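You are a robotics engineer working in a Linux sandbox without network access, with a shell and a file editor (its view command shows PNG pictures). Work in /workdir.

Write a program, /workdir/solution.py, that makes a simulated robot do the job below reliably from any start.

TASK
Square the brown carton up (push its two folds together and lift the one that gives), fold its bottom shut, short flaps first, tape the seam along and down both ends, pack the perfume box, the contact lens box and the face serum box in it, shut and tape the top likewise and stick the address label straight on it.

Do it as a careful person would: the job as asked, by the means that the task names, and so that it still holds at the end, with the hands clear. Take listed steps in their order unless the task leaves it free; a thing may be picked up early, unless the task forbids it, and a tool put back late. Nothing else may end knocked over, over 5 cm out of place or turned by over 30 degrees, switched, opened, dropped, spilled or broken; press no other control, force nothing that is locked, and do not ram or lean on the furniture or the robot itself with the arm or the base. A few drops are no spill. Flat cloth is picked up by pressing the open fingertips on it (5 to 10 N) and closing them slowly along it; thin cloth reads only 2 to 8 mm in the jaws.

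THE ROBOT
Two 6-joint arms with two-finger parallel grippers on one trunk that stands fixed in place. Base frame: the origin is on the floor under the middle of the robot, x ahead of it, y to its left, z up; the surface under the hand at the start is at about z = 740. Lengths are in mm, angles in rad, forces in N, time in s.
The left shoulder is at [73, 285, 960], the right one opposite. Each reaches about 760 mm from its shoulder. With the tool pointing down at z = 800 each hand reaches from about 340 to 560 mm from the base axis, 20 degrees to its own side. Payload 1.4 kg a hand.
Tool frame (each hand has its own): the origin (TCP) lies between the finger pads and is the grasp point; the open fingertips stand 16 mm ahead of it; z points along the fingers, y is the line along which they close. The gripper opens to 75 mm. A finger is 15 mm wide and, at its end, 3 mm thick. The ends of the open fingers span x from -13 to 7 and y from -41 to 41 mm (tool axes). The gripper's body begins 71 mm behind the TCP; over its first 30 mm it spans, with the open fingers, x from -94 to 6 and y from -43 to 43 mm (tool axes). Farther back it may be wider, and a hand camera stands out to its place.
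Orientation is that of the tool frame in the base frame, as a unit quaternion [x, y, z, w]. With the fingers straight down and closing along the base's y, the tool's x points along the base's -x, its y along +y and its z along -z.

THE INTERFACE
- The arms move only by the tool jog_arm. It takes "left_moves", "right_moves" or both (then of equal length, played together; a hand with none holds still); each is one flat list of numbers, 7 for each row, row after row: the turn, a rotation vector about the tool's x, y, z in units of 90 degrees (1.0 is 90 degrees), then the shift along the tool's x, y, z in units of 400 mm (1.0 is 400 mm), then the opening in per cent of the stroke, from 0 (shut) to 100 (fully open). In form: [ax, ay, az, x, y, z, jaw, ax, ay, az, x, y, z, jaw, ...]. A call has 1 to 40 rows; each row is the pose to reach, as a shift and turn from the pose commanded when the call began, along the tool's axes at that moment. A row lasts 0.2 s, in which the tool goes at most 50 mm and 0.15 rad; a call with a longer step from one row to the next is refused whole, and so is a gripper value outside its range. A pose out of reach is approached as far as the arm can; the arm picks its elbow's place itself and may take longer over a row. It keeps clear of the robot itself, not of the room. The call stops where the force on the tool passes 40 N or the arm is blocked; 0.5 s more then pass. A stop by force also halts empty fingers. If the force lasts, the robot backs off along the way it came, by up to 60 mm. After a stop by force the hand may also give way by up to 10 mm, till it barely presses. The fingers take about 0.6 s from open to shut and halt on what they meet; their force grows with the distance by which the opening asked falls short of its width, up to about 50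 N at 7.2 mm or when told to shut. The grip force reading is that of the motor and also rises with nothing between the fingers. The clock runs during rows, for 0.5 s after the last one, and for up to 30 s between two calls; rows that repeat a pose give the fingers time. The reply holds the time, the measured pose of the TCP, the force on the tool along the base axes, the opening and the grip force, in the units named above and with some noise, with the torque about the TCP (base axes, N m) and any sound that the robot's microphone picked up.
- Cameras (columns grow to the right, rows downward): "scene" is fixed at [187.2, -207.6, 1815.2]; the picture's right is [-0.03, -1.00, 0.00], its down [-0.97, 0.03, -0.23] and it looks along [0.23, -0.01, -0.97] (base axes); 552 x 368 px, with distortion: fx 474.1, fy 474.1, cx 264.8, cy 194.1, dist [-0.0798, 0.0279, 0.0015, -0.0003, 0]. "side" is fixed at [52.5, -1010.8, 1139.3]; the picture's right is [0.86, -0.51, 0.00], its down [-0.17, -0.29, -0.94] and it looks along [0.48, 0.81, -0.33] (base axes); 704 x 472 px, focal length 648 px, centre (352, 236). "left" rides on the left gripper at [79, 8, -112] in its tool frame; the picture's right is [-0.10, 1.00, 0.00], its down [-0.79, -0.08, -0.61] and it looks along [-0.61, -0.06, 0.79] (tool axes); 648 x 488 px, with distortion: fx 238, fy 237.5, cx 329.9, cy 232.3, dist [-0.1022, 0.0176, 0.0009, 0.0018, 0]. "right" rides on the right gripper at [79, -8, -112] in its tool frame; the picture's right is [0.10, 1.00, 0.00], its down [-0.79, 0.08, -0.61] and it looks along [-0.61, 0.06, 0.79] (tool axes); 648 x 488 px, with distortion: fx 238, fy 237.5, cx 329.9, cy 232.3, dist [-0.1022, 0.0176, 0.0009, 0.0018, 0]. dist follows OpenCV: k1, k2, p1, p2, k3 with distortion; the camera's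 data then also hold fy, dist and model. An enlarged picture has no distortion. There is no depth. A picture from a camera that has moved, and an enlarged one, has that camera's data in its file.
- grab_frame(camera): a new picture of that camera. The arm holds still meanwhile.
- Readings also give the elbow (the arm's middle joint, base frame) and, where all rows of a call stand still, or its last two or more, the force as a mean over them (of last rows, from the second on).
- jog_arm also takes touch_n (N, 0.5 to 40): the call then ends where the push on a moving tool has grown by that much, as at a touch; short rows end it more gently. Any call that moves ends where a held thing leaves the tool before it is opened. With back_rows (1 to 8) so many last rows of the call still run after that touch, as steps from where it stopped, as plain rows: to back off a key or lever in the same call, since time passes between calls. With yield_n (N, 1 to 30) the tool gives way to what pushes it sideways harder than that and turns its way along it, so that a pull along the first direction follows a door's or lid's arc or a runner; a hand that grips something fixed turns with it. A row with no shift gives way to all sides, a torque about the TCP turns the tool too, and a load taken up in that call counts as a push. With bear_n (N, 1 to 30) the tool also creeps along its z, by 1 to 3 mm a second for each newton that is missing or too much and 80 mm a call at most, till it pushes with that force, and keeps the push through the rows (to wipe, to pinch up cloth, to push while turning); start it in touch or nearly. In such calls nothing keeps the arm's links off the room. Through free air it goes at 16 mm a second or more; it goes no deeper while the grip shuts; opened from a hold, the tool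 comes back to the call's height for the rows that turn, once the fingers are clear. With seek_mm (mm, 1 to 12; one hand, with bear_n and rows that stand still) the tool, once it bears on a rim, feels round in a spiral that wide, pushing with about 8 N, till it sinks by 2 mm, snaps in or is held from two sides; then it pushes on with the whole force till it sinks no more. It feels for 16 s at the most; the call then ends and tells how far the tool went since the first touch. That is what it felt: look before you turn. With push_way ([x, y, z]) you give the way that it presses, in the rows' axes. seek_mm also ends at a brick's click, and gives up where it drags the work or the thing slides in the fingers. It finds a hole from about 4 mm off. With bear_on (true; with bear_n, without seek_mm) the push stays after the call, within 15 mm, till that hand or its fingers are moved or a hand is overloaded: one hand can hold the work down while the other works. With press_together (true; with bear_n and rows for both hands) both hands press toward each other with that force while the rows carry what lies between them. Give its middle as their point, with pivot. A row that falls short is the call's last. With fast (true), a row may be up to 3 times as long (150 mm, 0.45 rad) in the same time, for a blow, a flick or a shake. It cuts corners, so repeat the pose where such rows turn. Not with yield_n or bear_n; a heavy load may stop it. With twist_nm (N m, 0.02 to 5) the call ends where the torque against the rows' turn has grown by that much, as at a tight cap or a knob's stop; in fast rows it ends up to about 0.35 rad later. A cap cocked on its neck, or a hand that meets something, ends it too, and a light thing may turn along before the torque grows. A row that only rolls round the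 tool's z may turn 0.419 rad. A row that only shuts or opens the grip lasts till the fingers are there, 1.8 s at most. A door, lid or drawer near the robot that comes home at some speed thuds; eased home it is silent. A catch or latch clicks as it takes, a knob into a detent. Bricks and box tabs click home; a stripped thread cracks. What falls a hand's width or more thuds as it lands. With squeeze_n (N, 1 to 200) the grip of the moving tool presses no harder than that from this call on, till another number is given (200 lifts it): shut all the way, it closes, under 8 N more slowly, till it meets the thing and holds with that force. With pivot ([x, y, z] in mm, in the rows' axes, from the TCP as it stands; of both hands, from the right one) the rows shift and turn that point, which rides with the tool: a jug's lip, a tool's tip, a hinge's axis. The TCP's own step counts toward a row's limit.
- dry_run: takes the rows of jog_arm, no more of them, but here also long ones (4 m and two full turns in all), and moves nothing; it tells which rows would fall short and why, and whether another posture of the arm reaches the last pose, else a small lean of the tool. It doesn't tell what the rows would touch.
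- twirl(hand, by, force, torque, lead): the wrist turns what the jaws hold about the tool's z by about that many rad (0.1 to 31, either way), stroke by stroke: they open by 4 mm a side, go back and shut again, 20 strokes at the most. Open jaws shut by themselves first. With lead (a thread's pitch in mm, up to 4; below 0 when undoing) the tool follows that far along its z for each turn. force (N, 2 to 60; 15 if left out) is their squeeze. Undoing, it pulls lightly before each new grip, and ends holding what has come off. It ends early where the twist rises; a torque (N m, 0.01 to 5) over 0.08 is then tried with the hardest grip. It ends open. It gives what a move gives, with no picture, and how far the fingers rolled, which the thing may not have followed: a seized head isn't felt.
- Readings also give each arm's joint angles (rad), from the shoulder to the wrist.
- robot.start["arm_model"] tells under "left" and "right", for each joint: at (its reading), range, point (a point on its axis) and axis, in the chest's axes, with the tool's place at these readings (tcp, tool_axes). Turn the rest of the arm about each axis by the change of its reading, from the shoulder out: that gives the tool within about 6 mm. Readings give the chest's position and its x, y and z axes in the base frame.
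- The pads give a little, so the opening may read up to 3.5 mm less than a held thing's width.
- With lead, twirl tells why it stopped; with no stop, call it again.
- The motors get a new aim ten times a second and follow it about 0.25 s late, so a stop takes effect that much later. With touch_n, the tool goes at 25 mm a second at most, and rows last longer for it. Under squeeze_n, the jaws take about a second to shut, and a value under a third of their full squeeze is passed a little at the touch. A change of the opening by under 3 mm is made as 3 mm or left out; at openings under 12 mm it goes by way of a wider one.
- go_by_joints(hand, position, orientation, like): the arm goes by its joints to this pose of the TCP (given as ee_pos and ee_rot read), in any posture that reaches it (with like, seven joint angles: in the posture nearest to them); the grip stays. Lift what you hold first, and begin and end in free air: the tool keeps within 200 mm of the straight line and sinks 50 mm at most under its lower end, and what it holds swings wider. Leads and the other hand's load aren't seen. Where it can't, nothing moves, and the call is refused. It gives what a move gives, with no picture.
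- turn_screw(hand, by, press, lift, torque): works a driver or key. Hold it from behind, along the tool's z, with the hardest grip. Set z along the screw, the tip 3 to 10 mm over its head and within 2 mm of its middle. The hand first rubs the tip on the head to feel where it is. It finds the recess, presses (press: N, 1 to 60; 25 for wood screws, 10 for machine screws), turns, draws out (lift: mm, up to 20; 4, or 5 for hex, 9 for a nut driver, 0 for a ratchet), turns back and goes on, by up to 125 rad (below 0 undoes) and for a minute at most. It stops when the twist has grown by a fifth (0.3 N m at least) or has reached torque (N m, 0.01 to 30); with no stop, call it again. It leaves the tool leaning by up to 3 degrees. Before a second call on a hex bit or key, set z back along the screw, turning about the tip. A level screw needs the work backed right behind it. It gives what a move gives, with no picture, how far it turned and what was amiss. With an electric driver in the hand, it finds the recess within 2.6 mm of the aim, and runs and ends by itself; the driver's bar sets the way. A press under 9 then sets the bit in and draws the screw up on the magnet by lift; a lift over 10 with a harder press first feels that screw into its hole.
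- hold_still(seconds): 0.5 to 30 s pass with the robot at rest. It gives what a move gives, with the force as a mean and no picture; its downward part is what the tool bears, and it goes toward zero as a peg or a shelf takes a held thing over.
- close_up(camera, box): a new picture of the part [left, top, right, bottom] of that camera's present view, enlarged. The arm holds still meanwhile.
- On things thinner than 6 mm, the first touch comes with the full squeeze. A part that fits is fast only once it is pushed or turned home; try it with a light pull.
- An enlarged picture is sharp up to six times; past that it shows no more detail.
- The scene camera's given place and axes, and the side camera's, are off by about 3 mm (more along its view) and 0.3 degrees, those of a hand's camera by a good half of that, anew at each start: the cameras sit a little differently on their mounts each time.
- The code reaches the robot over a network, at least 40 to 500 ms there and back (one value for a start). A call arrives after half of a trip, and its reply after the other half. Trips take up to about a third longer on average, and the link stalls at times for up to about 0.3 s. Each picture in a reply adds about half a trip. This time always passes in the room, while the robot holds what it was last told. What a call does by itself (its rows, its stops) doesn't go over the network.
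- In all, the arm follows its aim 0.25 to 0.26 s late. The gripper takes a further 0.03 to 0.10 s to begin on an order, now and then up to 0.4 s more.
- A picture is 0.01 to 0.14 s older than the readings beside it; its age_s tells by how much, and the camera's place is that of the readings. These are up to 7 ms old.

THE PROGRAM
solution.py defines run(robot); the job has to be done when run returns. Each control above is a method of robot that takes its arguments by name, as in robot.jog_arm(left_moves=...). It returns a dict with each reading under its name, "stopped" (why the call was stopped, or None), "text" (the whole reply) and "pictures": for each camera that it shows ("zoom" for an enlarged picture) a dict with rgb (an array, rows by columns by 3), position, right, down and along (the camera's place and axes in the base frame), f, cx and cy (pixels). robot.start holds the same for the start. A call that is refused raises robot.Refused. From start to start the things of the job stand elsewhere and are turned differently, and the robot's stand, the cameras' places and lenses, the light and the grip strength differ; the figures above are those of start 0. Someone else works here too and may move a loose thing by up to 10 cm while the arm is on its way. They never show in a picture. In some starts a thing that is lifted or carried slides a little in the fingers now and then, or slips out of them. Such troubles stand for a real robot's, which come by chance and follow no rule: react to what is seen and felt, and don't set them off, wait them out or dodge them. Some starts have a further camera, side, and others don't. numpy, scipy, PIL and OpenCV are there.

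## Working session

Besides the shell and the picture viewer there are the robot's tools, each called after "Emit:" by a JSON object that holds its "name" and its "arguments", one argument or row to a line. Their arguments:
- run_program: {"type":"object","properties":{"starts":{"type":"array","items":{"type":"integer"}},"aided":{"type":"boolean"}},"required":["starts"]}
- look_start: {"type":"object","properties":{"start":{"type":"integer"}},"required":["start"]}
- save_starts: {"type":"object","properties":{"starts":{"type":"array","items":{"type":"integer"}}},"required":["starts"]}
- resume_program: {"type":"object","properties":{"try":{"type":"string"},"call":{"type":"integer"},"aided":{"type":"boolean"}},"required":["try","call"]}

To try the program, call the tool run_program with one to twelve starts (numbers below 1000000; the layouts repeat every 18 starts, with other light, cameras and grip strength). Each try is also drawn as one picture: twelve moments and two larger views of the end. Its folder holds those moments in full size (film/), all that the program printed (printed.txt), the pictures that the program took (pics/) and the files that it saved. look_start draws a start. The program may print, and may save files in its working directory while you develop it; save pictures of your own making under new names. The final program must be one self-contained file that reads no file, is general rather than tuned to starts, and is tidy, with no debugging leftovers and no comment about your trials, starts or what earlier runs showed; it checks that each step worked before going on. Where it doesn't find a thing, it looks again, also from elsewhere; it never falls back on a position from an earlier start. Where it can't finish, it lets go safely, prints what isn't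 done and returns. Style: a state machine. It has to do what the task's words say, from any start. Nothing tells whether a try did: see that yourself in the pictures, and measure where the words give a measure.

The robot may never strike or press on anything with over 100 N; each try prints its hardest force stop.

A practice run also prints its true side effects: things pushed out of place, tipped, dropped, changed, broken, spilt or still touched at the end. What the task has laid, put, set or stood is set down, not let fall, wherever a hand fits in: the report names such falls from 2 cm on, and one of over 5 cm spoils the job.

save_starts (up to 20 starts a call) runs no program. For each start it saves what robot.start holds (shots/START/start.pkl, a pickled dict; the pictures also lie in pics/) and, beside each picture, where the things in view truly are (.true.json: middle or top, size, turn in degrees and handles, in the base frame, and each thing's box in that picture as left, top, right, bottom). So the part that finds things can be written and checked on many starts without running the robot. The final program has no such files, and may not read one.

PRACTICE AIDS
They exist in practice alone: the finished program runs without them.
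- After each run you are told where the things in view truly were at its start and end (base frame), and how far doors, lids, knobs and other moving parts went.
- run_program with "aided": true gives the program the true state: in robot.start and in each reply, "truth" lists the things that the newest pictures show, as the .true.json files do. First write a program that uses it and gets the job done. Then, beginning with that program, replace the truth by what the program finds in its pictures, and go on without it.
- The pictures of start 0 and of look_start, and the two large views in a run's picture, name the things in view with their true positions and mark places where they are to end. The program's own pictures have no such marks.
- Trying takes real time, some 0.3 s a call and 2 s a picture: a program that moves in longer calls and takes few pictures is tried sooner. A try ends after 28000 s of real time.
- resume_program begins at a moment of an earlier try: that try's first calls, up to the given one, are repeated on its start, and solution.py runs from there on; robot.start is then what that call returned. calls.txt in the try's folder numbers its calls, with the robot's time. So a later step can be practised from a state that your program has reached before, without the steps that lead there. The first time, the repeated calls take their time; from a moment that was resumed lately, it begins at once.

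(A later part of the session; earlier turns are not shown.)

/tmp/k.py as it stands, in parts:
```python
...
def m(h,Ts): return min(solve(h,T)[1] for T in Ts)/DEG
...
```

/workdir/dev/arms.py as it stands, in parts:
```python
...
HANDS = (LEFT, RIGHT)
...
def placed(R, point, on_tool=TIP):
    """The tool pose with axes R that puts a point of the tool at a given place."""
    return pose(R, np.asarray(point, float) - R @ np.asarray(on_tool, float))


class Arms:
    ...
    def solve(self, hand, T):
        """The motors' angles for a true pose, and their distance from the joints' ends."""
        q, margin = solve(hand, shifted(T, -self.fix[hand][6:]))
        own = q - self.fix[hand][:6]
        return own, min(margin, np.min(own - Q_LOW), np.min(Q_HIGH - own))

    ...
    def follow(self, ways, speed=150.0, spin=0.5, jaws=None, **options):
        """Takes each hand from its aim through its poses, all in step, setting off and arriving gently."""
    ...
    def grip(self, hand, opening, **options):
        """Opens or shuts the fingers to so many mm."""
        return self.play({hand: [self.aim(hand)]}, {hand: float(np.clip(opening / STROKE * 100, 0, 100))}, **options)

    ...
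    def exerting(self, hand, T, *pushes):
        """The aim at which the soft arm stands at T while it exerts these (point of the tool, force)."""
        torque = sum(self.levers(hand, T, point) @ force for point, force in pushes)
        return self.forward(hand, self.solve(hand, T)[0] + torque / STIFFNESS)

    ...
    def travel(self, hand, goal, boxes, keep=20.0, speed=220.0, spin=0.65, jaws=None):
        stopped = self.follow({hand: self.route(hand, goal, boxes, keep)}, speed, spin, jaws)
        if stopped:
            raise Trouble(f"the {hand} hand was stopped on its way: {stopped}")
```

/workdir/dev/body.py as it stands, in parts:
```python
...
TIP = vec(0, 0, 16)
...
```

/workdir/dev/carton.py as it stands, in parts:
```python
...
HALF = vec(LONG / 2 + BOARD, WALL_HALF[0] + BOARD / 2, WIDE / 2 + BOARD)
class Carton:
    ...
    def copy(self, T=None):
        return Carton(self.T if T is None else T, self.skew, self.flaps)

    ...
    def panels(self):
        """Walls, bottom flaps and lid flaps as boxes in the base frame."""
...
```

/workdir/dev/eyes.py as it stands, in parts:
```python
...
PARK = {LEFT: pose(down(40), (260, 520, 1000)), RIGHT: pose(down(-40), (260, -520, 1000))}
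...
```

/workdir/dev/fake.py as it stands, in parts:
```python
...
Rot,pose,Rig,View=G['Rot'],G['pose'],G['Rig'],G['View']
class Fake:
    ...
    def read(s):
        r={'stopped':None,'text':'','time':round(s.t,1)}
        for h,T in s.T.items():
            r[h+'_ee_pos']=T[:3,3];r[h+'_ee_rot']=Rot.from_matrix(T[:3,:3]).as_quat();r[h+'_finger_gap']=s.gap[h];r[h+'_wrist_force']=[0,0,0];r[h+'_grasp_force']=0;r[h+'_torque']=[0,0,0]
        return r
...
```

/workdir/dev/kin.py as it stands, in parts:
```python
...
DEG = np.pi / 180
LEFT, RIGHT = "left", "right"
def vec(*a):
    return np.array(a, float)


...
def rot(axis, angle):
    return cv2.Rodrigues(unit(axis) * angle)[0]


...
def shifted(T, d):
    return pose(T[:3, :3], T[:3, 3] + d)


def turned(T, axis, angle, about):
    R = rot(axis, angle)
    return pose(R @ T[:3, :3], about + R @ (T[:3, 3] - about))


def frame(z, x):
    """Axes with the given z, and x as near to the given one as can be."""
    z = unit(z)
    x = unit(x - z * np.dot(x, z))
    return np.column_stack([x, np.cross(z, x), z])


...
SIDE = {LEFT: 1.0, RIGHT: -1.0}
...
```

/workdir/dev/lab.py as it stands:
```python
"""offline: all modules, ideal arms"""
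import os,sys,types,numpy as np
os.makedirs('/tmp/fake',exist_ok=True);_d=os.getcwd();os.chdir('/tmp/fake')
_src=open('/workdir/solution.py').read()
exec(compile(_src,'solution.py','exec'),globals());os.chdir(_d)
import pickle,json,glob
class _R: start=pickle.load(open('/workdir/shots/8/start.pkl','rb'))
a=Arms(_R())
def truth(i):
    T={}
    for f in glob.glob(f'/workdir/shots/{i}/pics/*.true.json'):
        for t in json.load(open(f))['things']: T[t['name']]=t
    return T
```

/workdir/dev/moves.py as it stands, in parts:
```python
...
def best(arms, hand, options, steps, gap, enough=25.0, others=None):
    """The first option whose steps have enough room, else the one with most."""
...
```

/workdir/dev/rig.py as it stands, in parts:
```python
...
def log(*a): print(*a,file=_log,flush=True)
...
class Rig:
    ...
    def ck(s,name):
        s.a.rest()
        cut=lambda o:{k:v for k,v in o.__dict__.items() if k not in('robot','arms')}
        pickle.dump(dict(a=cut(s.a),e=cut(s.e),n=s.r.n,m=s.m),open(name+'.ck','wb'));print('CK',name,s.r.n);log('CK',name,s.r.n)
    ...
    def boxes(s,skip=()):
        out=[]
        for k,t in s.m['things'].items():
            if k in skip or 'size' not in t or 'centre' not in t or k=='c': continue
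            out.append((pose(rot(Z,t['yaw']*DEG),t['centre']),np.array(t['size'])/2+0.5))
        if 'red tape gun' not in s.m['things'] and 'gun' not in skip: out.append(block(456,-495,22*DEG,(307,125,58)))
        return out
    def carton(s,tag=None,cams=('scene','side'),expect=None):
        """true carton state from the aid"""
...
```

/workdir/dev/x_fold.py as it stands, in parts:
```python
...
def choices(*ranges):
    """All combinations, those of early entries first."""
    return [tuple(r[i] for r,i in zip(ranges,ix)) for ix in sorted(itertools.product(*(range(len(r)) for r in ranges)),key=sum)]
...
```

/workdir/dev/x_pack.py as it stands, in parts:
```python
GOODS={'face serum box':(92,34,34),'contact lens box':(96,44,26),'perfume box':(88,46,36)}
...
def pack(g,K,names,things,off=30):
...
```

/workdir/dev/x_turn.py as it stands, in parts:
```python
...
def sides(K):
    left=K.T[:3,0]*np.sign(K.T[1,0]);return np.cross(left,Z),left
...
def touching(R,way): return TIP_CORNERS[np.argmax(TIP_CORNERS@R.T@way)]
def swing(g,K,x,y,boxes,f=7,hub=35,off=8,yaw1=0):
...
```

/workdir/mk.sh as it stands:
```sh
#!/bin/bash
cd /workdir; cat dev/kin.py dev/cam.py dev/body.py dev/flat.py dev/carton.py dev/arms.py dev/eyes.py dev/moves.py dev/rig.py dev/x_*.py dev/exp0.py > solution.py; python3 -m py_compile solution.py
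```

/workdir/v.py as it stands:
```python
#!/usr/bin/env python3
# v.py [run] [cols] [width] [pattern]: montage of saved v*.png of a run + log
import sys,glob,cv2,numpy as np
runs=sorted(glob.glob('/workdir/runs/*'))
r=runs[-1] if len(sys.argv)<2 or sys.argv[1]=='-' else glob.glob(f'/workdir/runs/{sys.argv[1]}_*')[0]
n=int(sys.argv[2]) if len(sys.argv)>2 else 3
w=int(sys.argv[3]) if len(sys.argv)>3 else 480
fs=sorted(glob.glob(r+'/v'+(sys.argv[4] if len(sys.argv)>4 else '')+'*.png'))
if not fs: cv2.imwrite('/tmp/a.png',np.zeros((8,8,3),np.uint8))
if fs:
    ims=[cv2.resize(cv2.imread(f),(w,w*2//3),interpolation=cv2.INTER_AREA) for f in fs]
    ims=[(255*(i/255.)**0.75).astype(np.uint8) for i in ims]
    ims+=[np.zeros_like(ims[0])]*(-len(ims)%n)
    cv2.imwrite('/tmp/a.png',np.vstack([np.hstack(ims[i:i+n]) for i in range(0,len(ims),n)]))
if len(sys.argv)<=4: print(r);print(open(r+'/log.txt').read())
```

```bash
cd /workdir; cat > /tmp/t1.py <<'E'
exec(open('/workdir/dev/lab.py').read())
def at(h,p,yaw,lean,way,spin=0):
    fr,lf=rot(Z,yaw*DEG).T[:2];own=SIDE[h]*lf
    d=own*np.cos(way*DEG)-fr*np.sin(way*DEG)
    R=frame(-Z*np.cos(lean*DEG)-d*np.sin(lean*DEG),np.cross(Z,d)*SIDE[h])@rot(Z,spin*DEG*SIDE[h])
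    T=placed(R,p+own*HALF[0],touching(R,-own));return T,a.exerting(h,T,(TIP,-7*own))
for (x,y,yaw) in((364,-150,41),(380,-80,0),(420,-80,0),(420,0,0),(350,-80,-30),(420,-80,-30),(400,-120,20)):
  for z in(831,900):
    print(x,y,yaw,z,end=': ')
    for h in HANDS:
        print(h[0],[ (lean,way,round(min(a.solve(h,T)[1] for T in at(h,vec(x,y,z),yaw,lean,way))/DEG)) for lean in(42,55) for way in(0,30)],end=' ')
    print()
print(a.solve(RIGHT,at(RIGHT,vec(364,-150,900),41,42,30)[1])[0]/DEG)
E
python3 /tmp/t1.py; cat > /tmp/t2.py <<'E'
exec(open('/workdir/dev/lab.py').read())
for i in range(18):
    T=truth(i);s=''
    for k,t in T.items():
        if 'carton ' in k: continue
        s+=f" {k.split()[-2][:4] if ' ' in k else k[:4]}{k.split()[-1][:3]}({t['centre'][0]:.0f},{t['centre'][1]:.0f},{t['yaw']:.0f})"
    print(i,s)
E
python3 /tmp/t2.py
```

```text
364 -150 41 831: l [(42, 0, 23), (42, 30, -11), (55, 0, 22), (55, 30, -7)] r [(42, 0, -18), (42, 30, 13), (55, 0, -38), (55, 30, 2)] 
364 -150 41 900: l [(42, 0, 23), (42, 30, -11), (55, 0, 23), (55, 30, -7)] r [(42, 0, -37), (42, 30, 0), (55, 0, -45), (55, 30, -9)] 
380 -80 0 831: l [(42, 0, 46), (42, 30, 40), (55, 0, 34), (55, 30, 30)] r [(42, 0, 41), (42, 30, 37), (55, 0, 29), (55, 30, 31)] 
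380 -80 0 900: l [(42, 0, 46), (42, 30, 46), (55, 0, 34), (55, 30, 34)] r [(42, 0, 32), (42, 30, 44), (55, 0, 29), (55, 30, 34)] 
420 -80 0 831: l [(42, 0, 45), (42, 30, 50), (55, 0, 33), (55, 30, 40)] r [(42, 0, 41), (42, 30, 46), (55, 0, 29), (55, 30, 34)] 
420 -80 0 900: l [(42, 0, 45), (42, 30, 56), (55, 0, 33), (55, 30, 44)] r [(42, 0, 28), (42, 30, 46), (55, 0, 26), (55, 30, 34)] 
420 0 0 831: l [(42, 0, 42), (42, 30, 46), (55, 0, 30), (55, 30, 37)] r [(42, 0, 42), (42, 30, 46), (55, 0, 30), (55, 30, 37)] 
420 0 0 900: l [(42, 0, 39), (42, 30, 52), (55, 0, 30), (55, 30, 41)] r [(42, 0, 39), (42, 30, 52), (55, 0, 30), (55, 30, 41)] 
350 -80 -30 831: l [(42, 0, 17), (42, 30, 44), (55, 0, 11), (55, 30, 33)] r [(42, 0, 14), (42, 30, -1), (55, 0, 8), (55, 30, -12)] 
350 -80 -30 900: l [(42, 0, 3), (42, 30, 44), (55, 0, -2), (55, 30, 33)] r [(42, 0, 24), (42, 30, 11), (55, 0, 15), (55, 30, -2)] 
420 -80 -30 831: l [(42, 0, -34), (42, 30, 39), (55, 0, -39), (55, 30, 32)] r [(42, 0, 30), (42, 30, 14), (55, 0, 23), (55, 30, 3)] 
420 -80 -30 900: l [(42, 0, -41), (42, 30, 30), (55, 0, -44), (55, 30, 32)] r [(42, 0, 38), (42, 30, 22), (55, 0, 29), (55, 30, 10)] 
400 -120 20 831: l [(42, 0, 45), (42, 30, 27), (55, 0, 35), (55, 30, 23)] r [(42, 0, 7), (42, 30, 41), (55, 0, -7), (55, 30, 29)] 
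400 -120 20 900: l [(42, 0, 51), (42, 30, 27), (55, 0, 39), (55, 30, 27)] r [(42, 0, -5), (42, 30, 29), (55, 0, -18), (55, 30, 29)] 
[ -4.   48.6  63.1  87.6  46.8 -20.8]
0  browcar(452,-280,-75) perfbox(316,31,-53) lensbox(225,-164,95) serubox(253,154,-68) addrlab(507,-85,-71) labefee(539,-74,-71)
1  browcar(529,-151,-72) perfbox(381,36,-178) lensbox(420,220,142) serubox(490,38,33) addrlab(618,68,-68)
2  browcar(487,-170,-74) perfbox(297,-29,-116) lensbox(491,220,-151) serubox(327,208,24) addrlab(548,67,-116)
3  browcar(489,-87,-63) perfbox(467,170,47) lensbox(400,319,-66) serubox(590,282,6) addrlab(602,121,-67)
4  browcar(400,-65,-90) perfbox(291,92,-92) lensbox(376,371,158) serubox(350,230,111) addrlab(498,150,-90) labefee(531,150,-90)
5  perfbox(390,8,-28) lensbox(523,156,92) serubox(328,189,-17) addrlab(508,10,-90)
6  browcar(343,-190,-95) perfbox(325,132,-164) lensbox(422,24,85) serubox(423,293,-72) addrlab(528,90,-81) labefee(560,95,-81)
7  browcar(400,-65,-90) perfbox(387,112,179) lensbox(488,273,177) serubox(404,296,-89) addrlab(498,150,-90) labefee(531,150,-90)
8  browcar(340,-108,-79) perfbox(357,194,119) lensbox(272,184,95) serubox(526,264,-100) addrlab(535,101,-118)
9  browcar(379,-207,-80) perfbox(392,32,-9) lensbox(308,148,18) serubox(498,141,-77) addrlab(508,-18,-83)
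10  browcar(390,-74,-124) perfbox(240,118,168) lensbox(336,159,-84) serubox(448,312,167) addrlab(482,176,-94)
11  browcar(440,-175,-86) perfbox(399,2,-91) lensbox(464,203,-175) serubox(294,295,16) addrlab(498,100,-90)
12  perfbox(496,4,176) lensbox(351,127,-99) serubox(523,157,-99) addrlab(598,50,-90)
13  browcar(391,-84,-94) perfbox(283,91,157) lensbox(262,260,-52) serubox(423,329,-43) addrlab(500,161,-72) labefee(532,171,-72)
14  browcar(468,-109,-93) perfbox(389,73,-172) lensbox(380,244,-25) serubox(264,29,-47) addrlab(506,112,-71) labefee(537,123,-71)
15  browcar(387,-120,-83) perfbox(371,71,-76) lensbox(436,280,-6) serubox(272,127,-149) addrlab(519,78,-68)
16  browcar(394,-113,-83) perfbox(370,84,8) lensbox(348,194,-10) serubox(486,309,-114) addrlab(542,134,-70)
17  browcar(449,-274,-55) perfbox(331,-109,164) lensbox(344,150,179) serubox(427,-47,95) addrlab(533,-17,-108) labefee(565,-28,-108)
```

```bash
cd /workdir; cat >> dev/x_turn.py <<'E'
def clamped(h,p,yaw,lean,way,gap=0,roll=0):
    fr,lf=rot(Z,yaw*DEG).T[:2];own=SIDE[h]*lf;d=own*np.cos(way*DEG)-fr*np.sin(way*DEG)
    R=rot(lf,roll*DEG)@frame(-Z*np.cos(lean*DEG)-d*np.sin(lean*DEG),np.cross(Z,d)*SIDE[h])
    return placed(R,p+own*(HALF[0]+gap),touching(R,-own+1e-3*R[:,0]))
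def carry(g,K,x,y,yaw1,boxes,f=7,hub=28,lift=25):
    a=g.a;far,left=sides(K);yaw0=np.arctan2(far[1],far[0])/DEG
    p0=K.T[:3,3]+hub*Z;p1=vec(x,y,p0[2])
    seq=[(p0,yaw0)]+[(p0+(p1-p0)*s+lift*Z,yaw0+(yaw1-yaw0)*s) for s in(0,.5,1)]+[(p1,yaw1)];end=len(seq)-1
    moved=lambda n:K.copy(shifted(turned(K.T,Z,(seq[n][1]-yaw0)*DEG+1e-9,p0),seq[n][0]-p0))
    ch={}
    for h in HANDS:
        def steps(o):
            out=[(clamped(h,*seq[n],*o,22),boxes+moved(n).panels(),[]) for n in(0,end)]
            for n in range(end+1):
                T=clamped(h,*seq[n],*o);out+=[(T,boxes,moved(n).panels()),(a.exerting(h,T,(TIP,-f*SIDE[h]*rot(Z,seq[n][1]*DEG)[:,1])),[],[])]
            return out
        ch[h],v=best(a,h,choices((48,42,55,62),(15,0,30,45,-15)),steps,0,9);log('carry',h,ch[h],v)
    for h in HANDS:
        a.grip(h,0,squeeze_n=200);a.travel(h,clamped(h,*seq[0],*ch[h],22),boxes+K.panels(),keep=12)
    def aims(ns,f,gap=0): return {h:[a.exerting(h,clamped(h,*seq[n],*ch[h],gap),(TIP,-f*SIDE[h]*rot(Z,seq[n][1]*DEG)[:,1]+(.5*Z if 0<n<end else 0))) for n in ns] for h in HANDS}
    a.follow(aims([0],0),40);a.follow(aims([0],f),30);a.follow(aims([1],f),100);a.follow(aims([2,3],f),80,.4);g.carton('carried')
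    a.follow(aims([4],f),40);a.follow(aims([end],0),40);a.follow(aims([end],0,22),50)
    return g.carton('set down',expect=moved(end))
E
cat > dev/exp0.py <<'E'
def run(robot):
    g=Rig(robot,('048','u'));a=g.a;K=g.carton('start');boxes=g.boxes()
    K=swing(g,K,370,-80,boxes,yaw1=0)
    if K.T[2,1]<.9: return
    K=carry(g,K,350,-80,-30,boxes)
    for h in HANDS: a.travel(h,PARK[h],boxes+K.panels())
    K=g.carton('end');g.ck('u')
    K=pack(g,K,list(GOODS),g.m['things']);g.ck('p')
E
./mk.sh; python3 dev/fake.py | sed 's/np.float64//g; s/array//g'
```

```text
swing left (48, 20, 30, 0) 9 [(-0.3420201433256687), (-0.49999999999999994)]
swing right (48, 20, 30, 0) 9 [(0.3420201433256687), (0.49999999999999994)]
     [([-111.,   37.,   14.]), ([113.,  37.,  13.])] [([ 0., -0., -0.]), ([ 0.,  0., -0.])]
     [([-111.,  -31.,   15.]), ([113., -32.,  13.])] [([ 0., -0., -0.]), ([-0., -0.,  0.])]
     [([-111.,  -34.,   15.]), ([113., -32.,  13.])] [([ 0., -0., -0.]), ([-0., -0.,  0.])]
     [([-113.,  -31.,   13.]), ([113., -32.,  13.])] [([ 0., -0., -0.]), ([-0., -0.,  0.])]
     [([-116.,  -31.,  -35.]), ([111., -32., -39.])] [([ 0., -0., -0.]), ([ 0.,  0., -0.])]
     [([-115.,   41.,    0.]), ([112.,  41.,  -5.])] [([ 0., -0., -0.]), ([ 0.,  0., -0.])]
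carry left (48, 15) 9
carry right (48, 0) 9
pick (20, 1, 0) 8
weight [0. 0. 0.]
room [(36, 12), (19, 12), (10, 12), (8, 12)]
None
    []
pick (10, -1, 0) 6.882593334800201
weight [0. 0. 0.]
room [(54, 12), (18, 12), (10, 12), (8, 12)]
None
    []
pick (20, 1, 0) 8
weight [0. 0. 0.]
room [(42, 12), (19, 12), (10, 12), (8, 12)]
None
    []

cpu 0.9 sim 136
```

Emit:
{"name": "resume_program", "arguments": {
  "try": "048_start8",
  "call": 481,
  "aided": true
}}

```text
start 8: the program ran to its end; ended at 776 s after 120 calls; force stops 0; side effects: none; picture: runs/054_start8/film.png
truly, at the start (base frame, mm): brown carton middle [340.0, -108.0, 742.0], turned -79.0 degrees; perfume box middle [357.0, 194.0, 758.0], turned 119.0 degrees; brown carton inside top [296.0, -117.0, 818.0], turned -79.0 degrees; contact lens box middle [272.0, 184.0, 753.0], turned 95.0 degrees; face serum box middle [526.0, 264.0, 757.0], turned -100.0 degrees; address label middle [535.0, 101.0, 815.0], turned -118.0 degrees; brown carton left wall middle [334.0, -79.0, 748.0], turned to 2.0 degrees (shut 90.0, open 0.0); brown carton left bottom flap middle [251.0, -96.0, 748.0], turned to 0.0 degrees (shut 90.0, open 0.0); brown carton front bottom flap middle [253.0, -126.0, 742.0], turned to 0.0 degrees (shut 90.0, open 0.0); brown carton left top flap middle [417.0, -62.0, 748.0], turned to 0.0 degrees (shut 90.0, open 0.0); brown carton back wall middle [370.0, -255.0, 751.0], turned to 178.0 degrees (shut 90.0, open 0.0); brown carton front top flap middle [427.0, -91.0, 742.0], turned to 0.0 degrees (shut 90.0, open 0.0); brown carton back bottom flap middle [283.0, -273.0, 751.0], turned to 0.0 degrees (shut 90.0, open 0.0); brown carton right wall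 middle [376.0, -285.0, 744.0], turned to 2.0 degrees (shut 90.0, open 0.0); brown carton right bottom flap middle [293.0, -302.0, 744.0], turned to -0.0 degrees (shut 90.0, open 0.0); brown carton back top flap middle [457.0, -238.0, 751.0], turned to 0.0 degrees (shut 90.0, open 0.0)
truly, at the end (base frame, mm): brown carton middle [423.0, -128.0, 792.0], turned -120.0 degrees; perfume box middle [364.0, -101.0, 765.0], turned -121.0 degrees; brown carton inside top [357.0, -89.0, 748.0], turned -120.0 degrees; contact lens box middle [308.0, -71.0, 760.0], turned 62.0 degrees; face serum box middle [408.0, -118.0, 764.0], turned -120.0 degrees; address label middle [535.0, 101.0, 815.0], turned -118.0 degrees; brown carton left top flap middle [410.0, 2.0, 877.0], turned to -0.1 degrees (shut 90.0, open 0.0); brown carton back top flap middle [284.0, -51.0, 881.0], turned to -7.9 degrees (shut 90.0, open 0.0); brown carton left wall middle [410.0, 2.0, 792.0], turned to 88.5 degrees (shut 90.0, open 0.0); brown carton back wall middle [289.0, -54.0, 792.0], turned to 91.5 degrees (shut 90.0, open 0.0); red tape gun middle [457.0, -492.0, 769.0], turned 22.0 degrees; brown carton left bottom flap middle [391.0, -32.0, 746.0], turned to 89.8 degrees (shut 90.0, open 0.0); label feeder middle [564.0, 86.0, 777.0], turned -118.0 degrees; brown carton back bottom flap middle [322.0, -73.0, 742.0], turned to 90.1 degrees (shut 90.0, open 0.0); brown carton front top flap middle [420.0, -126.0, 881.0], turned to 5.8 degrees (shut 90.0, open 0.0); brown carton right top flap middle [303.0, -183.0, 877.0], turned to 0.1 degrees (shut 90.0, open 0.0)
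truly, parts that move: brown carton left wall turns from 90 (shut) to 0 (open) degrees: 2 at the start, 2 to 88.6 on the way, 88.5 at the end; brown carton left bottom flap turns from 90 (shut) to 0 (open) degrees: 0 at the start, 0 to 90 on the way, 89.8 at the end; brown carton front bottom flap turns from 90 (shut) to 0 (open) degrees: 0 at the start, 0 to 90.2 on the way, 90.1 at the end; brown carton left top flap turns from 90 (shut) to 0 (open) degrees: 0 at the start, -0.1 to 0 on the way, -0.1 at the end; brown carton back wall turns from 90 (shut) to 0 (open) degrees: 178 at the start, 91.5 to 178 on the way, 91.5 at the end; brown carton front top flap turns from 90 (shut) to 0 (open) degrees: 0 at the start, 0 to 8.7 on the way, 5.8 at the end; brown carton back bottom flap turns from 90 (shut) to 0 (open) degrees: 0 at the start, 0 to 90.3 on the way, 90.1 at the end; brown carton right wall turns from 90 (shut) to 0 (open) degrees: 2 at the start, 2 to 88.5 on the way, 88.5 at the end
CK u 532
CK p 601
```

```bash
cd /workdir; ./v.py - 4 400 | sed 's/np.float64//g; s/array//g'
```

```text
/workdir/runs/054_start8
start t=0 at [384.8 -81.4 866.2] x [   2 -100    0] y [   0    0 -100] skew 88 B [90 90 90 90] L [ 8  0 -8  0] e0 fb bb lb ft bt lt
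swing left (48, 20, 30, 0) 9 [(-0.3420201433256687), (-0.49999999999999994)]
swing right (48, 20, 30, 0) 9 [(0.3420201433256687), (0.49999999999999994)]
squeezed t=622.3 at [384.5 -80.5 865.9] x [   3 -100    0] y [   0    0 -100] skew 89 B [90 90 90 90] L [ 9  0 -8  0] e1 lt
     [([-106.,   33.,   12.]), ([110.,  36.,  12.])] [([-0. , -6.4,  0.4]), ([0.2, 6.2, 0.7])]
lifted t=624.1 at [381.9 -80.4 929.5] x [   3 -100    0] y [  -1    0 -100] skew 89 B [90 90 90 90] L [ 9  0 -8  0] e1 
     [([-107.,   32.,   13.]), ([110.,  35.,  12.])] [([ 0.7, -7.3,  1.6]), ([-0.3,  5.6,  3. ])]
tipped t=626.9 at [367.4 -80.5 925. ] x [   3 -100    1] y [ 40   1 -92] skew 88 B [90 90 90 90] L [ 9  0 -8  0] e1 
     [([-106.,   32.,   15.]), ([110.,  39.,  12.])] [([ 1. , -8.7,  1.2]), ([-0.3,  5.5,  3. ])]
hung t=631.6 at [367.1 -80.9 925.1] x [   3 -100    0] y [ 42   1 -91] skew 88 B [90 90 90 90] L [ 9  0 -8  0] e1 lt
     [([-109.,   35.,   13.]), ([110.,  39.,  12.])] [([ 0.5, -8.5,  1.3]), ([-0.5,  5.7,  3.1])]
carried t=634.0 at [330.4 -77.2 858.4] x [   0 -100   -2] y [27 -2 96] skew 88 B [90 90 90 90] L [ 9  0 -8  0] e1 fb
     [([-110.,   39.,    1.]), ([112.,  45.,  -4.])] [([  2.2, -10.7,  -0.5]), ([-1.1,  5.3,  2.4])]
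down t=637.1 at [377.2 -78.  792.3] x [  -3 -100    0] y [  0   0 100] skew 88 B [90 90 90 90] L [ 9  0 -8  0] e1 fb
     [([-109.,   34.,    2.]), ([112.,  33.,  -7.])] [([ 0.2, -8.4,  0.8]), ([-0.8,  5.2,  1.5])]
free t=640.5 at [377.9 -78.6 792.3] x [  -4 -100    0] y [  0   0 100] skew 88 B [90 90 90 90] L [ 9  0 -8  0] e1 fb
carry left (48, 15) 9
carry right (48, 0) 9
carried t=652.0 at [346.8 -83.9 816. ] x [-51 -86   4] y [  3   2 100] skew 88 B [90 90 90 90] L [ 9  0 -8  0] e1 bt
set down t=657.0 at [349.5 -83.2 792.2] x [-50 -87   0] y [  0   0 100] skew 88 B [90 90 90 90] L [ 9  0 -8  0] e1 fb bt
end t=664.0 at [349.4 -83.4 792.1] x [-50 -87   0] y [  0   0 100] skew 88 B [90 90 90 90] L [ 9  0 -8  0] e0 fb rb bb lb bt lt
CK u 532
pick (20, 1, 0) 8
picked t=674.7 l tip [519.4 228.3 754.3] dp [ 0.4 -1.5  5. ] dr [ 0.  -0.6  0. ] F [-2.5 -0.3  1.2] gap 33.6
weight [ 0.  -0.4 -3.8]
room [(36, 12), (19, 12), (10, 12), (8, 12)]
set t=687.7 l tip [ 344.9 -124.8  768.7] dp [ 0.9 -0.2  6.1] dr [-0.2 -0.2  0.2] F [-6.2  6.1  5.6] gap 33.6
None
   TEXT[549] the left forearm leant on something, up to 6 N
   TEXT[550] the left forearm leant on something, up to 7 N
swept t=697.4 l tip [ 336.8 -124.8  766.8] dp [-0.3 -3.7  8.2] dr [-1.4  0.5 -0.4] F [-3.4  3.5  1.7] gap 56.0
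packed t=704.2 at [352.6 -87.4 792.2] x [-49 -87   0] y [  0   0 100] skew 88 B [90 90 90 90] L [ 7  0 -8  0] e1 fb rb
    [('face se', ([ -5., -28., -46.]), 18, 0)]
pick (10, -1, 0) 6.882593334800201
picked t=714.7 l tip [274.3 150.7 745.7] dp [ 1.1 -1.5  1.1] dr [-0.  -0.8  0.5] F [-0.8  0.1  0.6] gap 43.4
weight [-0.3  0.6 -3.5]
room [(51, 10), (22, 10), (12, 10), (7, 10)]
set t=727.4 l tip [ 326.1 -117.8  759.9] dp [ 1.4 -2.   5.7] dr [-0.3 -0.6  0.1] F [-0.7 -0.2  3.4] gap 43.4
None
swept t=735.9 l tip [ 347.1 -130.4  764.9] dp [ 5.8 -5.2  6.3] dr [-1.  -1.7  0.3] F [-3.3  3.3  3. ] gap 55.7
packed t=742.6 at [356.1 -90.7 792.2] x [-50 -86   0] y [  0   0 100] skew 88 B [90 90 90 90] L [ 6  0 -8  0] e1 fb rb
    [('contact', ([  7., -32.,  51.]), 1, 0), ('face se', ([ -2., -28., -59.]), -1, 0)]
pick (20, 1, 0) 8
picked t=753.6 l tip [340.1 226.3 756.6] dp [ 0.9 -1.7  1.5] dr [-0.  -0.9  0.5] F [-0.6 -0.2  0.1] gap 46.2
weight [ 1.3  0.4 -3.6]
room [(34, 12), (10, 12), (13, 12), (4, 12)]
set t=766.9 l tip [ 345.1 -130.2  770. ] dp [ 1.3 -2.1  5.5] dr [-0.3 -0.4  0.1] F [-2.7  2.1  3.5] gap 45.9
None
packed t=774.4 at [356.1 -90.7 792.2] x [-50 -86   0] y [  0   0 100] skew 88 B [90 90 90 90] L [ 6  0 -8  0] e1 fb rb
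    [('perfume', ([  5., -27., -12.]), -1, 0), ('contact', ([  7., -32.,  51.]), 2, 0), ('face se', ([ -2., -28., -59.]), 0, 0)]
CK p 601
```

View /tmp/a.png

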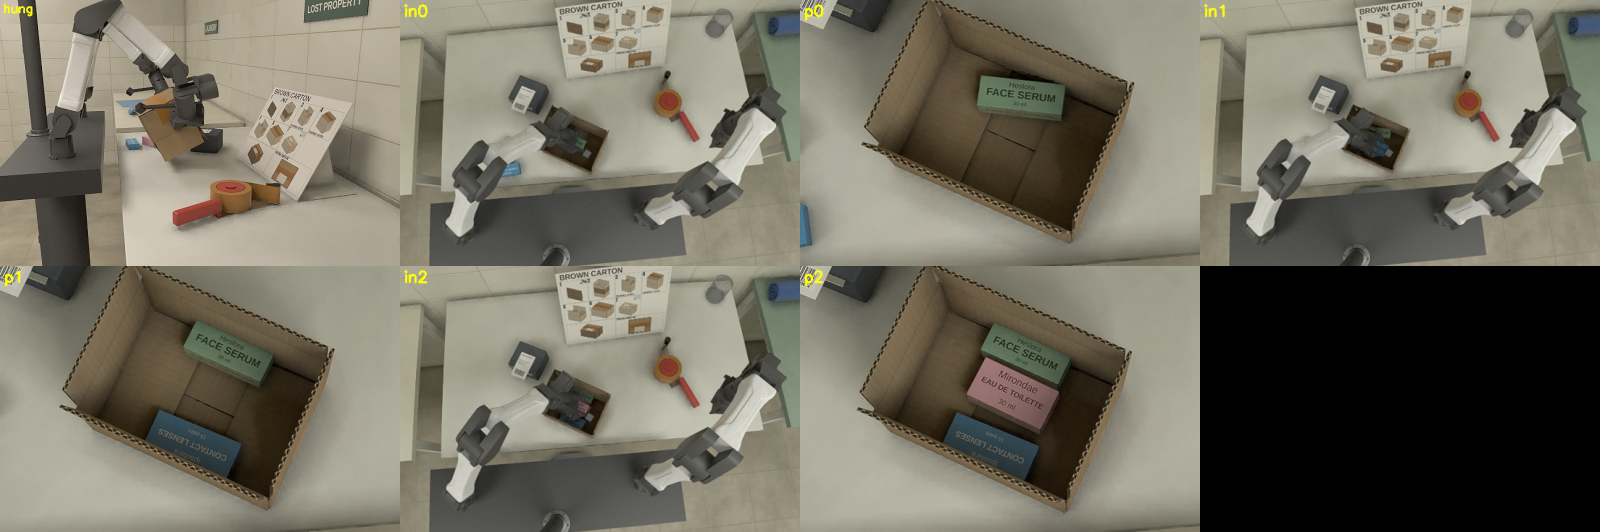

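```bash
cd /workdir
for r in 027 028 029 030; do echo == $r; head -c 1800 runs/${r}_*/log.txt; done; sed -n '/^def run/,$p' runs/030_*/solution.py | head -40
```

```text
== 027
c left wall 0 0 0 dz 4.3 Fz 5.7 moved 1.6 -4.5 [-5.6 -2.   6.7] [ 6.   0.2 11. ] 
c left wall 0 0 0 dz 5.3 Fz 10.6 moved 1.7 -3.9 [-4.8 -1.7 10. ] [ 5.9  0.  13.3] 
c left wall 0 0 30 dz 5.3 Fz 8.0 moved 2.8 -4.7 [-4.9 -3.1  8.9] [ 5.5 -2.2  6.6] 
c back wall 0 0 0 dz 0.7 Fz 4.8 moved 10.4 -19.5 [-3.1 -0.3  1.4] [ 3.2  1.3 -0.6] 
c back wall 0 0 0 dz 1.9 Fz 4.2 moved 7.6 -5.0 [-4.9  0.4  3.7] [ 5.9 -0.6  5.9] 
c back wall 0 0 30 dz 2.1 Fz 4.7 moved 5.4 -10.5 [-4.7  0.5  3.4] [ 5.  -0.7 -0.4] 
c left bottom flap 0 0 0 dz 3.3 Fz 6.5 moved 2.5 -4.9 [-5.  -1.9  7.1] [ 6.6 -1.  12.9] 
c left bottom flap 0 0 0 dz 3.3 Fz 14.6 moved 2.2 -4.2 [-3.8 -1.4  7.7] [ 7.4 -1.8 13.2] 
   TEXT[112] right hand out of reach, approached as far as the arm can: row 3 (row 3: the arm would meet the robot's body; short by 7.0 mm and 0.0 rad)
== 028
toolnormal [  0   0 100] 0 dp [-0.5  0.2  7.8] moved 1.2 -3.4 [-3.8 -0.6 17.6] [ 3.8 -1.4 20.3]
toolnormal [-22 -33  92] 0 dp [-0.4  0.1  7.1] moved 1.7 -6.2 [-4.1 -1.7  8.2] [ 6.6 -1.7 11. ]
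toolnormal [ 22 -33  92] 0 dp [-1.2  1.3  6.1] moved 0.9 -1.6 [-6.5 -6.  22.5] [ 0.6 -7.5 20.4]
toolnormal [22 33 92] 0 dp [ 0.5 -1.7  6.8] moved 0.9 -1.9 [-5.4  2.4 16.1] [ 2.6  3.3 13.8]
toolnormal [  0 -71  71] 0 dp [-0.6  3.3  7. ] moved 4.6 -10.7 [-3.6  0.4  5. ] [ 4.1 -1.2  1.1]
toolnormal [  0 -87  50] 0 dp [-0.4  2.4  7. ] moved 5.1 -10.0 [-4.7  1.2  5.4] [ 3.2 -0.6  1.3]
toolnormal [50  0 87] 0 dp [-0.5 -0.5  5. ] moved 14.0 -6.5 [-6.4 -0.1 16.3] [4.1 0.8 2.3]
toolnormal [71  0 71] 0 dp [6.2 2.5 5.8] moved 7.8 -14.3 [-3.1 -0.7  4.4] [ 2.   0.2 -0.1]
toolnormal [50  0 87] 0 dp [-0.5 -0.   7.2] moved 0.9 -1.6 [-4.3 -5.4 23. ] [ 1.3 -6.9 21.3]
toolnormal [-50   0  87] 0 dp [-0.1  2.2  6.1] moved 3.3 -3.1 [-5.8 -1.2  6.4] [ 4.  -1.1  3.7]
toolnormal [71  0 71] 0 dp [1.8 5.6 6.4] moved 8.6 -17.8 [-2.6  0.4  7.6] [ 3.2 -1.2  3.3]
   TEXT[148] stops so far: 1, the hardest at 44 N
   TEXT[148] stopped in row 4 (right hand): the force on the tool passed its limit at 44 N (the readings are from after the stop); the commanded pose is now the measured one
   TEXT[149] stops so far: 1, the hardest at 44 N
   TEXT[150] stops so far: 1, the hardest at 44 N
toolnormal [-71   0  71] 0 dp [0. 0. 0.] moved 2.2 -5.4 [-6.1 -3.8 17.4] [ 5.  -2.6 11.6]
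   TEXT[151] stops so far: 1, the hardest at 44 N
   TEXT[152] stops so far: 1, the hardest at 44 N
   TEXT[153] stops so far: 1, the hardest at 44 N
   TEXT[154] stops so far: 1, the hardest at 44 N
   TEXT[155] stops so far: 1, the hardest at 44 N
   TEXT[156] stops so far: 1, the hardest at 44 N
   TEXT[157] stops so far: 1, the hardest at 44 N== 029
start t=0 at [ 334.3 -115.2  818.5] x [ 20 -98   0] y [98 20  0] skew 88 B [0 0 0 0] L [0 0 0 0] e1 ft
pin t=154.9 l tip [ 331.6 -102.9  898.4] dp [ 1.2 -6.7  5. ] dr [-1.9  0.   0.1] F [ 5.6 -6.7  7.2] gap 0.0
free t=158.8 r tip [116.9   2.3 -48.5] dp [ 1.3 -1.5 -1.5] dr [-0.6 -0.2  0.4] F [ 3.2  2.9 -3.5] gap 0.0
+ t=160.2 r tip [117.   13.5 -47.6] dp [ 1.4 -0.6 -0.5] dr [ 0.1 -0.3  0.3] F [-1.1 -4.2  2.3] gap 0.0
- t=162.3 r tip [116.   -6.5 -47.1] dp [ 0.5 -0.6 -0.2] dr [-0.5  0.3 -0.3] F [ 2.3  3.7 -3.1] gap 0.0
0 t=163.7 r tip [117.2   4.1 -47.9] dp [ 1.6 -0.  -0.8] dr [ 0.5 -0.3  0.1] F [-1.7 -4.9  2. ] gap 0.0
in t=165.3 r tip [104.9   3.5 -49.4] dp [ 3.2 -0.5 -2.7] dr [ 0.4 -0.7  0.5] F [ 4.2  3.2 -3. ] gap 0.0
+ t=166.7 r tip [104.1  13.8 -48.3] dp [ 2.4 -0.2 -1.6] dr [ 0.5 -1.   0.6] F [-1.6 -4.3  3. ] gap 0.0
- t=168.7 r tip [102.5  -6.3 -48.4] dp [ 0.9 -0.2 -1.7] dr [-0.4 -0.4  0.2] F [ 3.5  4.  -2.7] gap 0.0
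0 t=170.2 r tip [103.6   4.3 -47.2] dp [ 2.   0.3 -0.6] dr [ 0.5 -0.4  0.3] F [-1.6 -3.   2.3] gap 0.0
up t=171.6 r tip [102.7   4.1 -38.5] dp [ 1.1  0.1 -2. ] dr [ 0.3 -0.3  0.2] F [ 3.1  3.4 -3.1] gap 0.0
dn t=173.4 r tip [102.9   3.1 -53.7] dp [ 1.2 -0.9  0.9] dr [-0.1 -0.3  0.2] F [-0.  -0.   1.9] gap 0.0
A t=173.4 at [ 333.3 -112.2  818. ] x [ 19 -98   0] y [98 19  0] skew 82 B [0 0 0 0] L [0 0 0 0] e1 
A free t=175.8 at [ 333.3 -112.   818. ] x [ 19 -98   0] y [98 19  0] skew 82 B [0 0 0 0] L [0 0 0 0] e1 
tumble {'left': ((-30, 40, 1, -15, 0), np.float64(18.021845035060018)), 'right': ((-40, 10, -1, 0, 0), 20)}
   TEXT[179] right hand out of reach, approached as far as the arm can: row 21 (row 21: the arm would meet the robot's body; short by 12.0 mm and 0.105 rad)
== 030
alone left dp [0.1 0.4 4.4] moved 2.4 -4.5 [-6.9  5.1  6.5] [ 6.4  0.3 10.3]
both right dp [-0.5 -0.8  4.9] moved 1.2 -2.1 [-6.2 -1.7 11.7] [ 5.3 -3.7 15.5]
both left dp [-0.4 -0.3  4.1] moved 3.0 -4.5 [-5.7  5.4  5.1] [ 7.9 -0.8  8. ]
alone right dp [-0.7 -0.6  3.7] moved 1.3 -2.1 [-5.5 -2.3  9.6] [ 6.  -2.2 12.1]
sq t=122.8 l tip [347.5 115.2 772.8] dp [-0.8 -7.  11.9] dr [-4.2  1.4  0.4] F [1.2 1.3 8.4] gap 0.0
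sq t=122.8 r tip [348.4  46.4 761.8] dp [-0.  -0.7  1.8] dr [ 0.3 -0.2  0.4] F [-3.6 -2.8  1.6] gap 0.0
up t=124.8 l tip [348.9 122.8 779.7] dp [ 0.3 -0.2 -0.4] dr [-0.4  0.2  0.4] F [ 3.3 -1.  -2.9] gap 0.0
up t=124.8 r tip [348.   47.1 778.7] dp [-0.5  0.  -1.3] dr [ 0.3 -0.   0.3] F [-0.1  1.  -3.4] gap 0.0
 carton None None None bb=0 bt=0 bw=178 fb=-0 ft=-0 lb=0 lt=0 lw=2 rt=0 rw=2
{'name': 'perfume box', 'centre': [350.0, 107.0, 758.0], 'size': [88.0, 46.0, 36.0], 'yaw': 95.0, 'tilt': 0, 'foot_top_z': [740.0, 776.0]}
def run(robot):
    g=Rig(robot,('012','a'));a=g.a;boxes=g.boxes()
    P={LEFT:vec(334,-50,749),RIGHT:vec(380,-250,752.5)};R={LEFT:down(-20,0,-12),RIGHT:down(0,0,12)}
    def press(h):
        p=P[h];a.travel(h,placed(R[h],p+25*Z),boxes,keep=10,jaws={h:0});a.move(h,placed(R[h],p+6*Z),speed=40);a.settle({h:placed(R[h],p+6*Z)});a.shift(h,-11*Z,speed=20)
    def drag(h,tag):
        p0=a.at(h)[:3,3];dp=(p0-a.aim(h)[:3,3])
        a.shift(h,8*X,speed=20);p1=a.at(h)[:3,3];F1=a.force(h)
        a.shift(h,-16*X,speed=20);p2=a.at(h)[:3,3];F2=a.force(h);a.shift(h,8*X,speed=30)
        log(tag,h,'dp',dp,f'moved {p1[0]-p0[0]:.1f} {p2[0]-p1[0]:.1f}',F1,F2)
    press(LEFT);drag(LEFT,'alone');press(RIGHT);drag(RIGHT,'both');drag(LEFT,'both');a.shift(LEFT,40*Z);drag(RIGHT,'alone');a.shift(RIGHT,40*Z)
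    # rigid box between two tips
    c=vec(357,194,760);others=g.boxes(('perfume box',))
    a.travel(RIGHT,PARK[RIGHT],boxes)
    a.travel(LEFT,pose(down(-61),c+70*Z),boxes,jaws={LEFT:100});a.shift(LEFT,-68*Z,speed=60);a.grip(LEFT,0,squeeze_n=8);a.shift(LEFT,50*Z)
    c=vec(350,85,760);u=Y
    a.move(LEFT,pose(down(-90),c+50*Z));a.shift(LEFT,-48*Z,speed=50);a.grip(LEFT,75,squeeze_n=200);a.shift(LEFT,70*Z);a.grip(LEFT,0)
    def tips(out,up=0):
        o={}
        for h,s in((LEFT,1),(RIGHT,-1)):
            n=-s*u;z=unit(n-Z);o[h]=[placed(frame(z,-X),c+s*u*(44+out)+up*Z,vec(-1.5,0,16))]
        return o
    for h in HANDS: a.travel(h,tips(25,10)[h][0],others,keep=8)
    a.follow(tips(6),speed=40);a.follow(tips(-6),speed=20);g.show('sq');a.follow(tips(-6,20),speed=20);g.show('up')
    log(g.angles('').get('perfume box'));a.follow(tips(-6),speed=20);a.follow(tips(25,10),speed=30)
```

```bash
cd /workdir; for r in 013 014 016 017 018; do echo == $r; sed -n '/^def run/,$p' runs/${r}_*/solution.py | head -60; done | cut -c1-260
```

```text
== 013
def run(robot):
    g=Rig(robot,('012','a'))
    a=g.a;C=g.m['C'];boxes=g.boxes()+[(C@pose(np.eye(3),(75,0,6)),vec(182,128,6.5))]
    yaw=np.arctan2(C[1,1],C[0,1])/DEG
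    R={LEFT:down(yaw,0,-28),RIGHT:down(yaw,0,24)}
    edge={LEFT:vec(-1.5,-3,16),RIGHT:vec(-1.5,3,16)}
    U={LEFT:-112,RIGHT:266};zero={}
    for h in HANDS:
        T=placed(R[h],apply(C,(U[h],-20,11)),edge[h]);log(h,'room',clearance(a.balls(h,shifted(T,-9*Z),0),g.boxes()))
        a.travel(h,shifted(T,50*Z),boxes,jaws={h:0});a.move(h,T);a.settle({h:T})
        for i in range(8):
            a.shift(h,-2*Z)
            if a.at(h)[2,3]-a.aim(h)[2,3]>2.5: break
        zero[h]=apply(inv(C)@a.at(h),edge[h])[2]-2.2
        g.zoom(h,apply(a.at(h),TIP),25,'t')
    log(zero)
    def servo(z,du=0,zl=3.6):
        w={}
        for h,zz,s in((LEFT,zl,-1),(RIGHT,z,1)):
            p=apply(inv(C)@a.at(h),edge[h]);w[h]=[shifted(a.aim(h),(zz+zero[h]-p[2])*Z+s*du*C[:3,0])]
        a.follow(w)
    a.shift(RIGHT,8*Z);a.shift(LEFT,3*Z)
    for i in range(3): servo(8.8)
    g.show('ready',F=C);g.zoom('side',apply(C,(256,-20,10)),30,'r');g.ck('b')
    for push in (5,3,3):
        for i in range(push): servo(8.8,-4)
        servo(8.8);g.show('push',F=C);g.angles('pushed')
        g.zoom('side',apply(a.at(RIGHT),TIP),30,'p');g.zoom(LEFT,apply(a.at(LEFT),TIP),25,'p')
        for z in (14,20,28): servo(z)
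        g.show('lift',F=C);T=g.angles('lifted');g.zoom('side',apply(C,(150,-10,10)),120,'l')
        if max(t['now'] for k,t in T.items() if k in('c left wall','c right wall'))>4: break
        for z in (20,14,8.8): servo(z)
    g.ck('c')
== 014
def run(robot):
    g=Rig(robot,('013','b'))
    a=g.a;C=g.m['C']
    yaw=np.arctan2(C[1,1],C[0,1])/DEG
    R={LEFT:down(yaw,0,-30),RIGHT:down(yaw,0,29)}
    edge={LEFT:vec(-1.5,-3,16),RIGHT:vec(-1.5,3,16)}
    zero={LEFT:-1.4,RIGHT:1.7};sg={LEFT:-1,RIGHT:1}
    def servo(z,zl,du=0):
        w={}
        for h,zz in((LEFT,zl),(RIGHT,z)):
            p=apply(inv(C)@a.at(h),edge[h]);G=placed(R[h],apply(C,(p[0]+sg[h]*du,-20,zz+zero[h])),edge[h])
            w[h]=[G@inv(a.at(h))@a.aim(h)]
        a.follow(w)
    for z,zl in((10.3,4.5),(11.8,4.5),(11,6)):
        for h,u,zz in((LEFT,-110,zl),(RIGHT,264,z)): a.move(h,placed(R[h],apply(C,(u,-20,zz+zero[h])),edge[h]),speed=40)
        servo(z,zl);servo(z,zl)
        for push in (5,3):
            for i in range(push): servo(z,zl,-5)
            servo(z,zl);g.show('push',F=C);T=g.angles('pushed');log(z,zl,T.get('c right wall',{}).get('centre'),T.get('c left wall',{}).get('centre'))
            g.zoom('side',apply(a.at(RIGHT),TIP),25,'p')
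            for dz in (6,14,22): servo(z+dz,zl)
            T=g.angles('lifted')
            if max(t['now'] for k,t in T.items() if k in('c left wall','c right wall'))>4:
                g.show('lift',F=C);g.zoom('side',apply(C,(150,-10,10)),120,'l');g.ck('c');return
            for dz in (14,6,0): servo(z+dz,zl)
        a.follow({h:[blend(a.aim(h),a.at(h),1.0)] for h in HANDS},speed=40)
== 016
def run(robot):
    g=Rig(robot,('014','c'))
    a=g.a;C=g.m['C'];h=RIGHT
    edge=vec(-1.5,3,16)
    def state(tag):
        g.r.grab_frame(camera='scene');T=g.things()
        th=[t['now'] for k,t in T.items() if k in('c left wall','c right wall')]+[180-t['now'] for k,t in T.items() if k=='c back wall']+[0]
        fz=[t['centre'][2] for k,t in T.items() if k.startswith('c front')]
        p=apply(inv(C)@a.at(h),edge);q=apply(inv(C)@a.aim(h),edge)
        log(tag,th[:1],fz[:1],'p',p,'dp',p-q,'dr',rotvec(a.at(h)[:3,:3]@a.aim(h)[:3,:3].T)@C[:3,:3]/DEG,'F',a.force(h)@C[:3,:3],round(a.solve(h,a.aim(h))[1],2));return th[0],(fz+[742])[0]
    def step(dz,dp,pitch=0):
        p=apply(inv(C)@a.at(h),edge);q=apply(inv(C)@a.aim(h),edge)
        T=shifted(a.aim(h),dz*Z+(p[0]-dp-q[0])*C[:3,0])
        a.move(h,turned(T,C[:3,0],pitch*DEG,apply(T,edge)),speed=40)
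    dp=40
    for i in range(26):
        th,fz=state('up')
        if th>88: break
        if fz>743: dp+=3;step(0,dp)
        else:
            dp-=2;step(10 if th<45 else 6,dp,1.0 if th>20 else 0)
        if i==10: g.pic('side','a')
    g.pic('side','b');g.ck('e')
    for i in range(8):
        T=shifted(a.aim(h),8*C[:3,0]);a.move(h,T,speed=40);state('back')
    a.rest(5);state('rest');g.pic('side','c');g.show('end',F=C)
== 017
def run(robot):
    g=Rig(robot,('016','e'))
    a=g.a;C=g.m['C'];h=RIGHT;u=C[:3,0]
    K=g.carton('start')
    a.shift(h,-3*Z,speed=20)
    a.move(LEFT,shifted(a.at(LEFT),-15*u+6*Z),shifted(a.at(LEFT),-70*u+30*Z),shifted(a.at(LEFT),-160*u+220*Z));K=g.carton('left off')
    def arc(th0,th1,T0,press):
        return [shifted(T0,(150-press)*(np.cos(t)*u+np.sin(t)*Z)-150*(np.cos(th0)*u+np.sin(th0)*Z)) for t in np.linspace(th0,th1,12)[1:]]
    first=True
    for th1 in(120,140,155,170):
        if not first:
            p=apply(K.T,K.wall(2)[0]+vec(80,0,1.8))
            T=placed(down(np.arctan2(C[1,1],C[0,1])/DEG,10,10),p+15*Z);a.move(h,shifted(T,20*Z),T);a.settle({h:T});a.shift(h,-15*Z,speed=30)
        a.move(h,*arc(K.skew,th1*DEG,a.aim(h),0 if first else 4),speed=50);first=False
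        K=g.carton('held');g.show('held',[h],C);a.rest(1);g.pic('side',str(th1))
        a.move(h,*[shifted(a.aim(h),z*Z) for z in (20,170+740-a.at(h)[2,3]+16)],speed=40)
        K=g.carton('free');a.rest(5);K=g.carton('later')
        if K.skew>85*DEG: break
        if K.skew<60*DEG: break
    g.ck('f')
== 018
def run(robot):
    g=Rig(robot,('016','e'))
    a=g.a;C=g.m['C'];h=RIGHT;u=C[:3,0]
    K=g.carton('start')
    a.shift(h,-3*Z,speed=20)
    a.move(LEFT,shifted(a.at(LEFT),-15*u+6*Z),shifted(a.at(LEFT),-70*u+30*Z),shifted(a.at(LEFT),-160*u+220*Z))
    def arc(th0,th1,T0,press):
        return [shifted(T0,(150-press)*(np.cos(t)*u+np.sin(t)*Z)-150*(np.cos(th0)*u+np.sin(th0)*Z)) for t in np.linspace(th0,th1,12)[1:]]
    T0=a.aim(h);th0=K.skew
    a.move(h,*arc(th0,150*DEG,T0,0),speed=50)
    K=g.carton('held');g.show('held',[h],C);g.pic('side','150')
    back=arc(th0,150*DEG,T0,0)[::-1]
    for T in back[1::2]:
        a.move(h,T,speed=50);K=g.carton('back');g.show('  ',[h],C)
    a.shift(h,40*Z,speed=30);K=g.carton('free');g.ck('f')
    if abs(K.skew/DEG-90)>15: return
    K=flip(g,K,standing(370,-120,0,-1),g.boxes());g.pic('side','S');g.ck('g')
```

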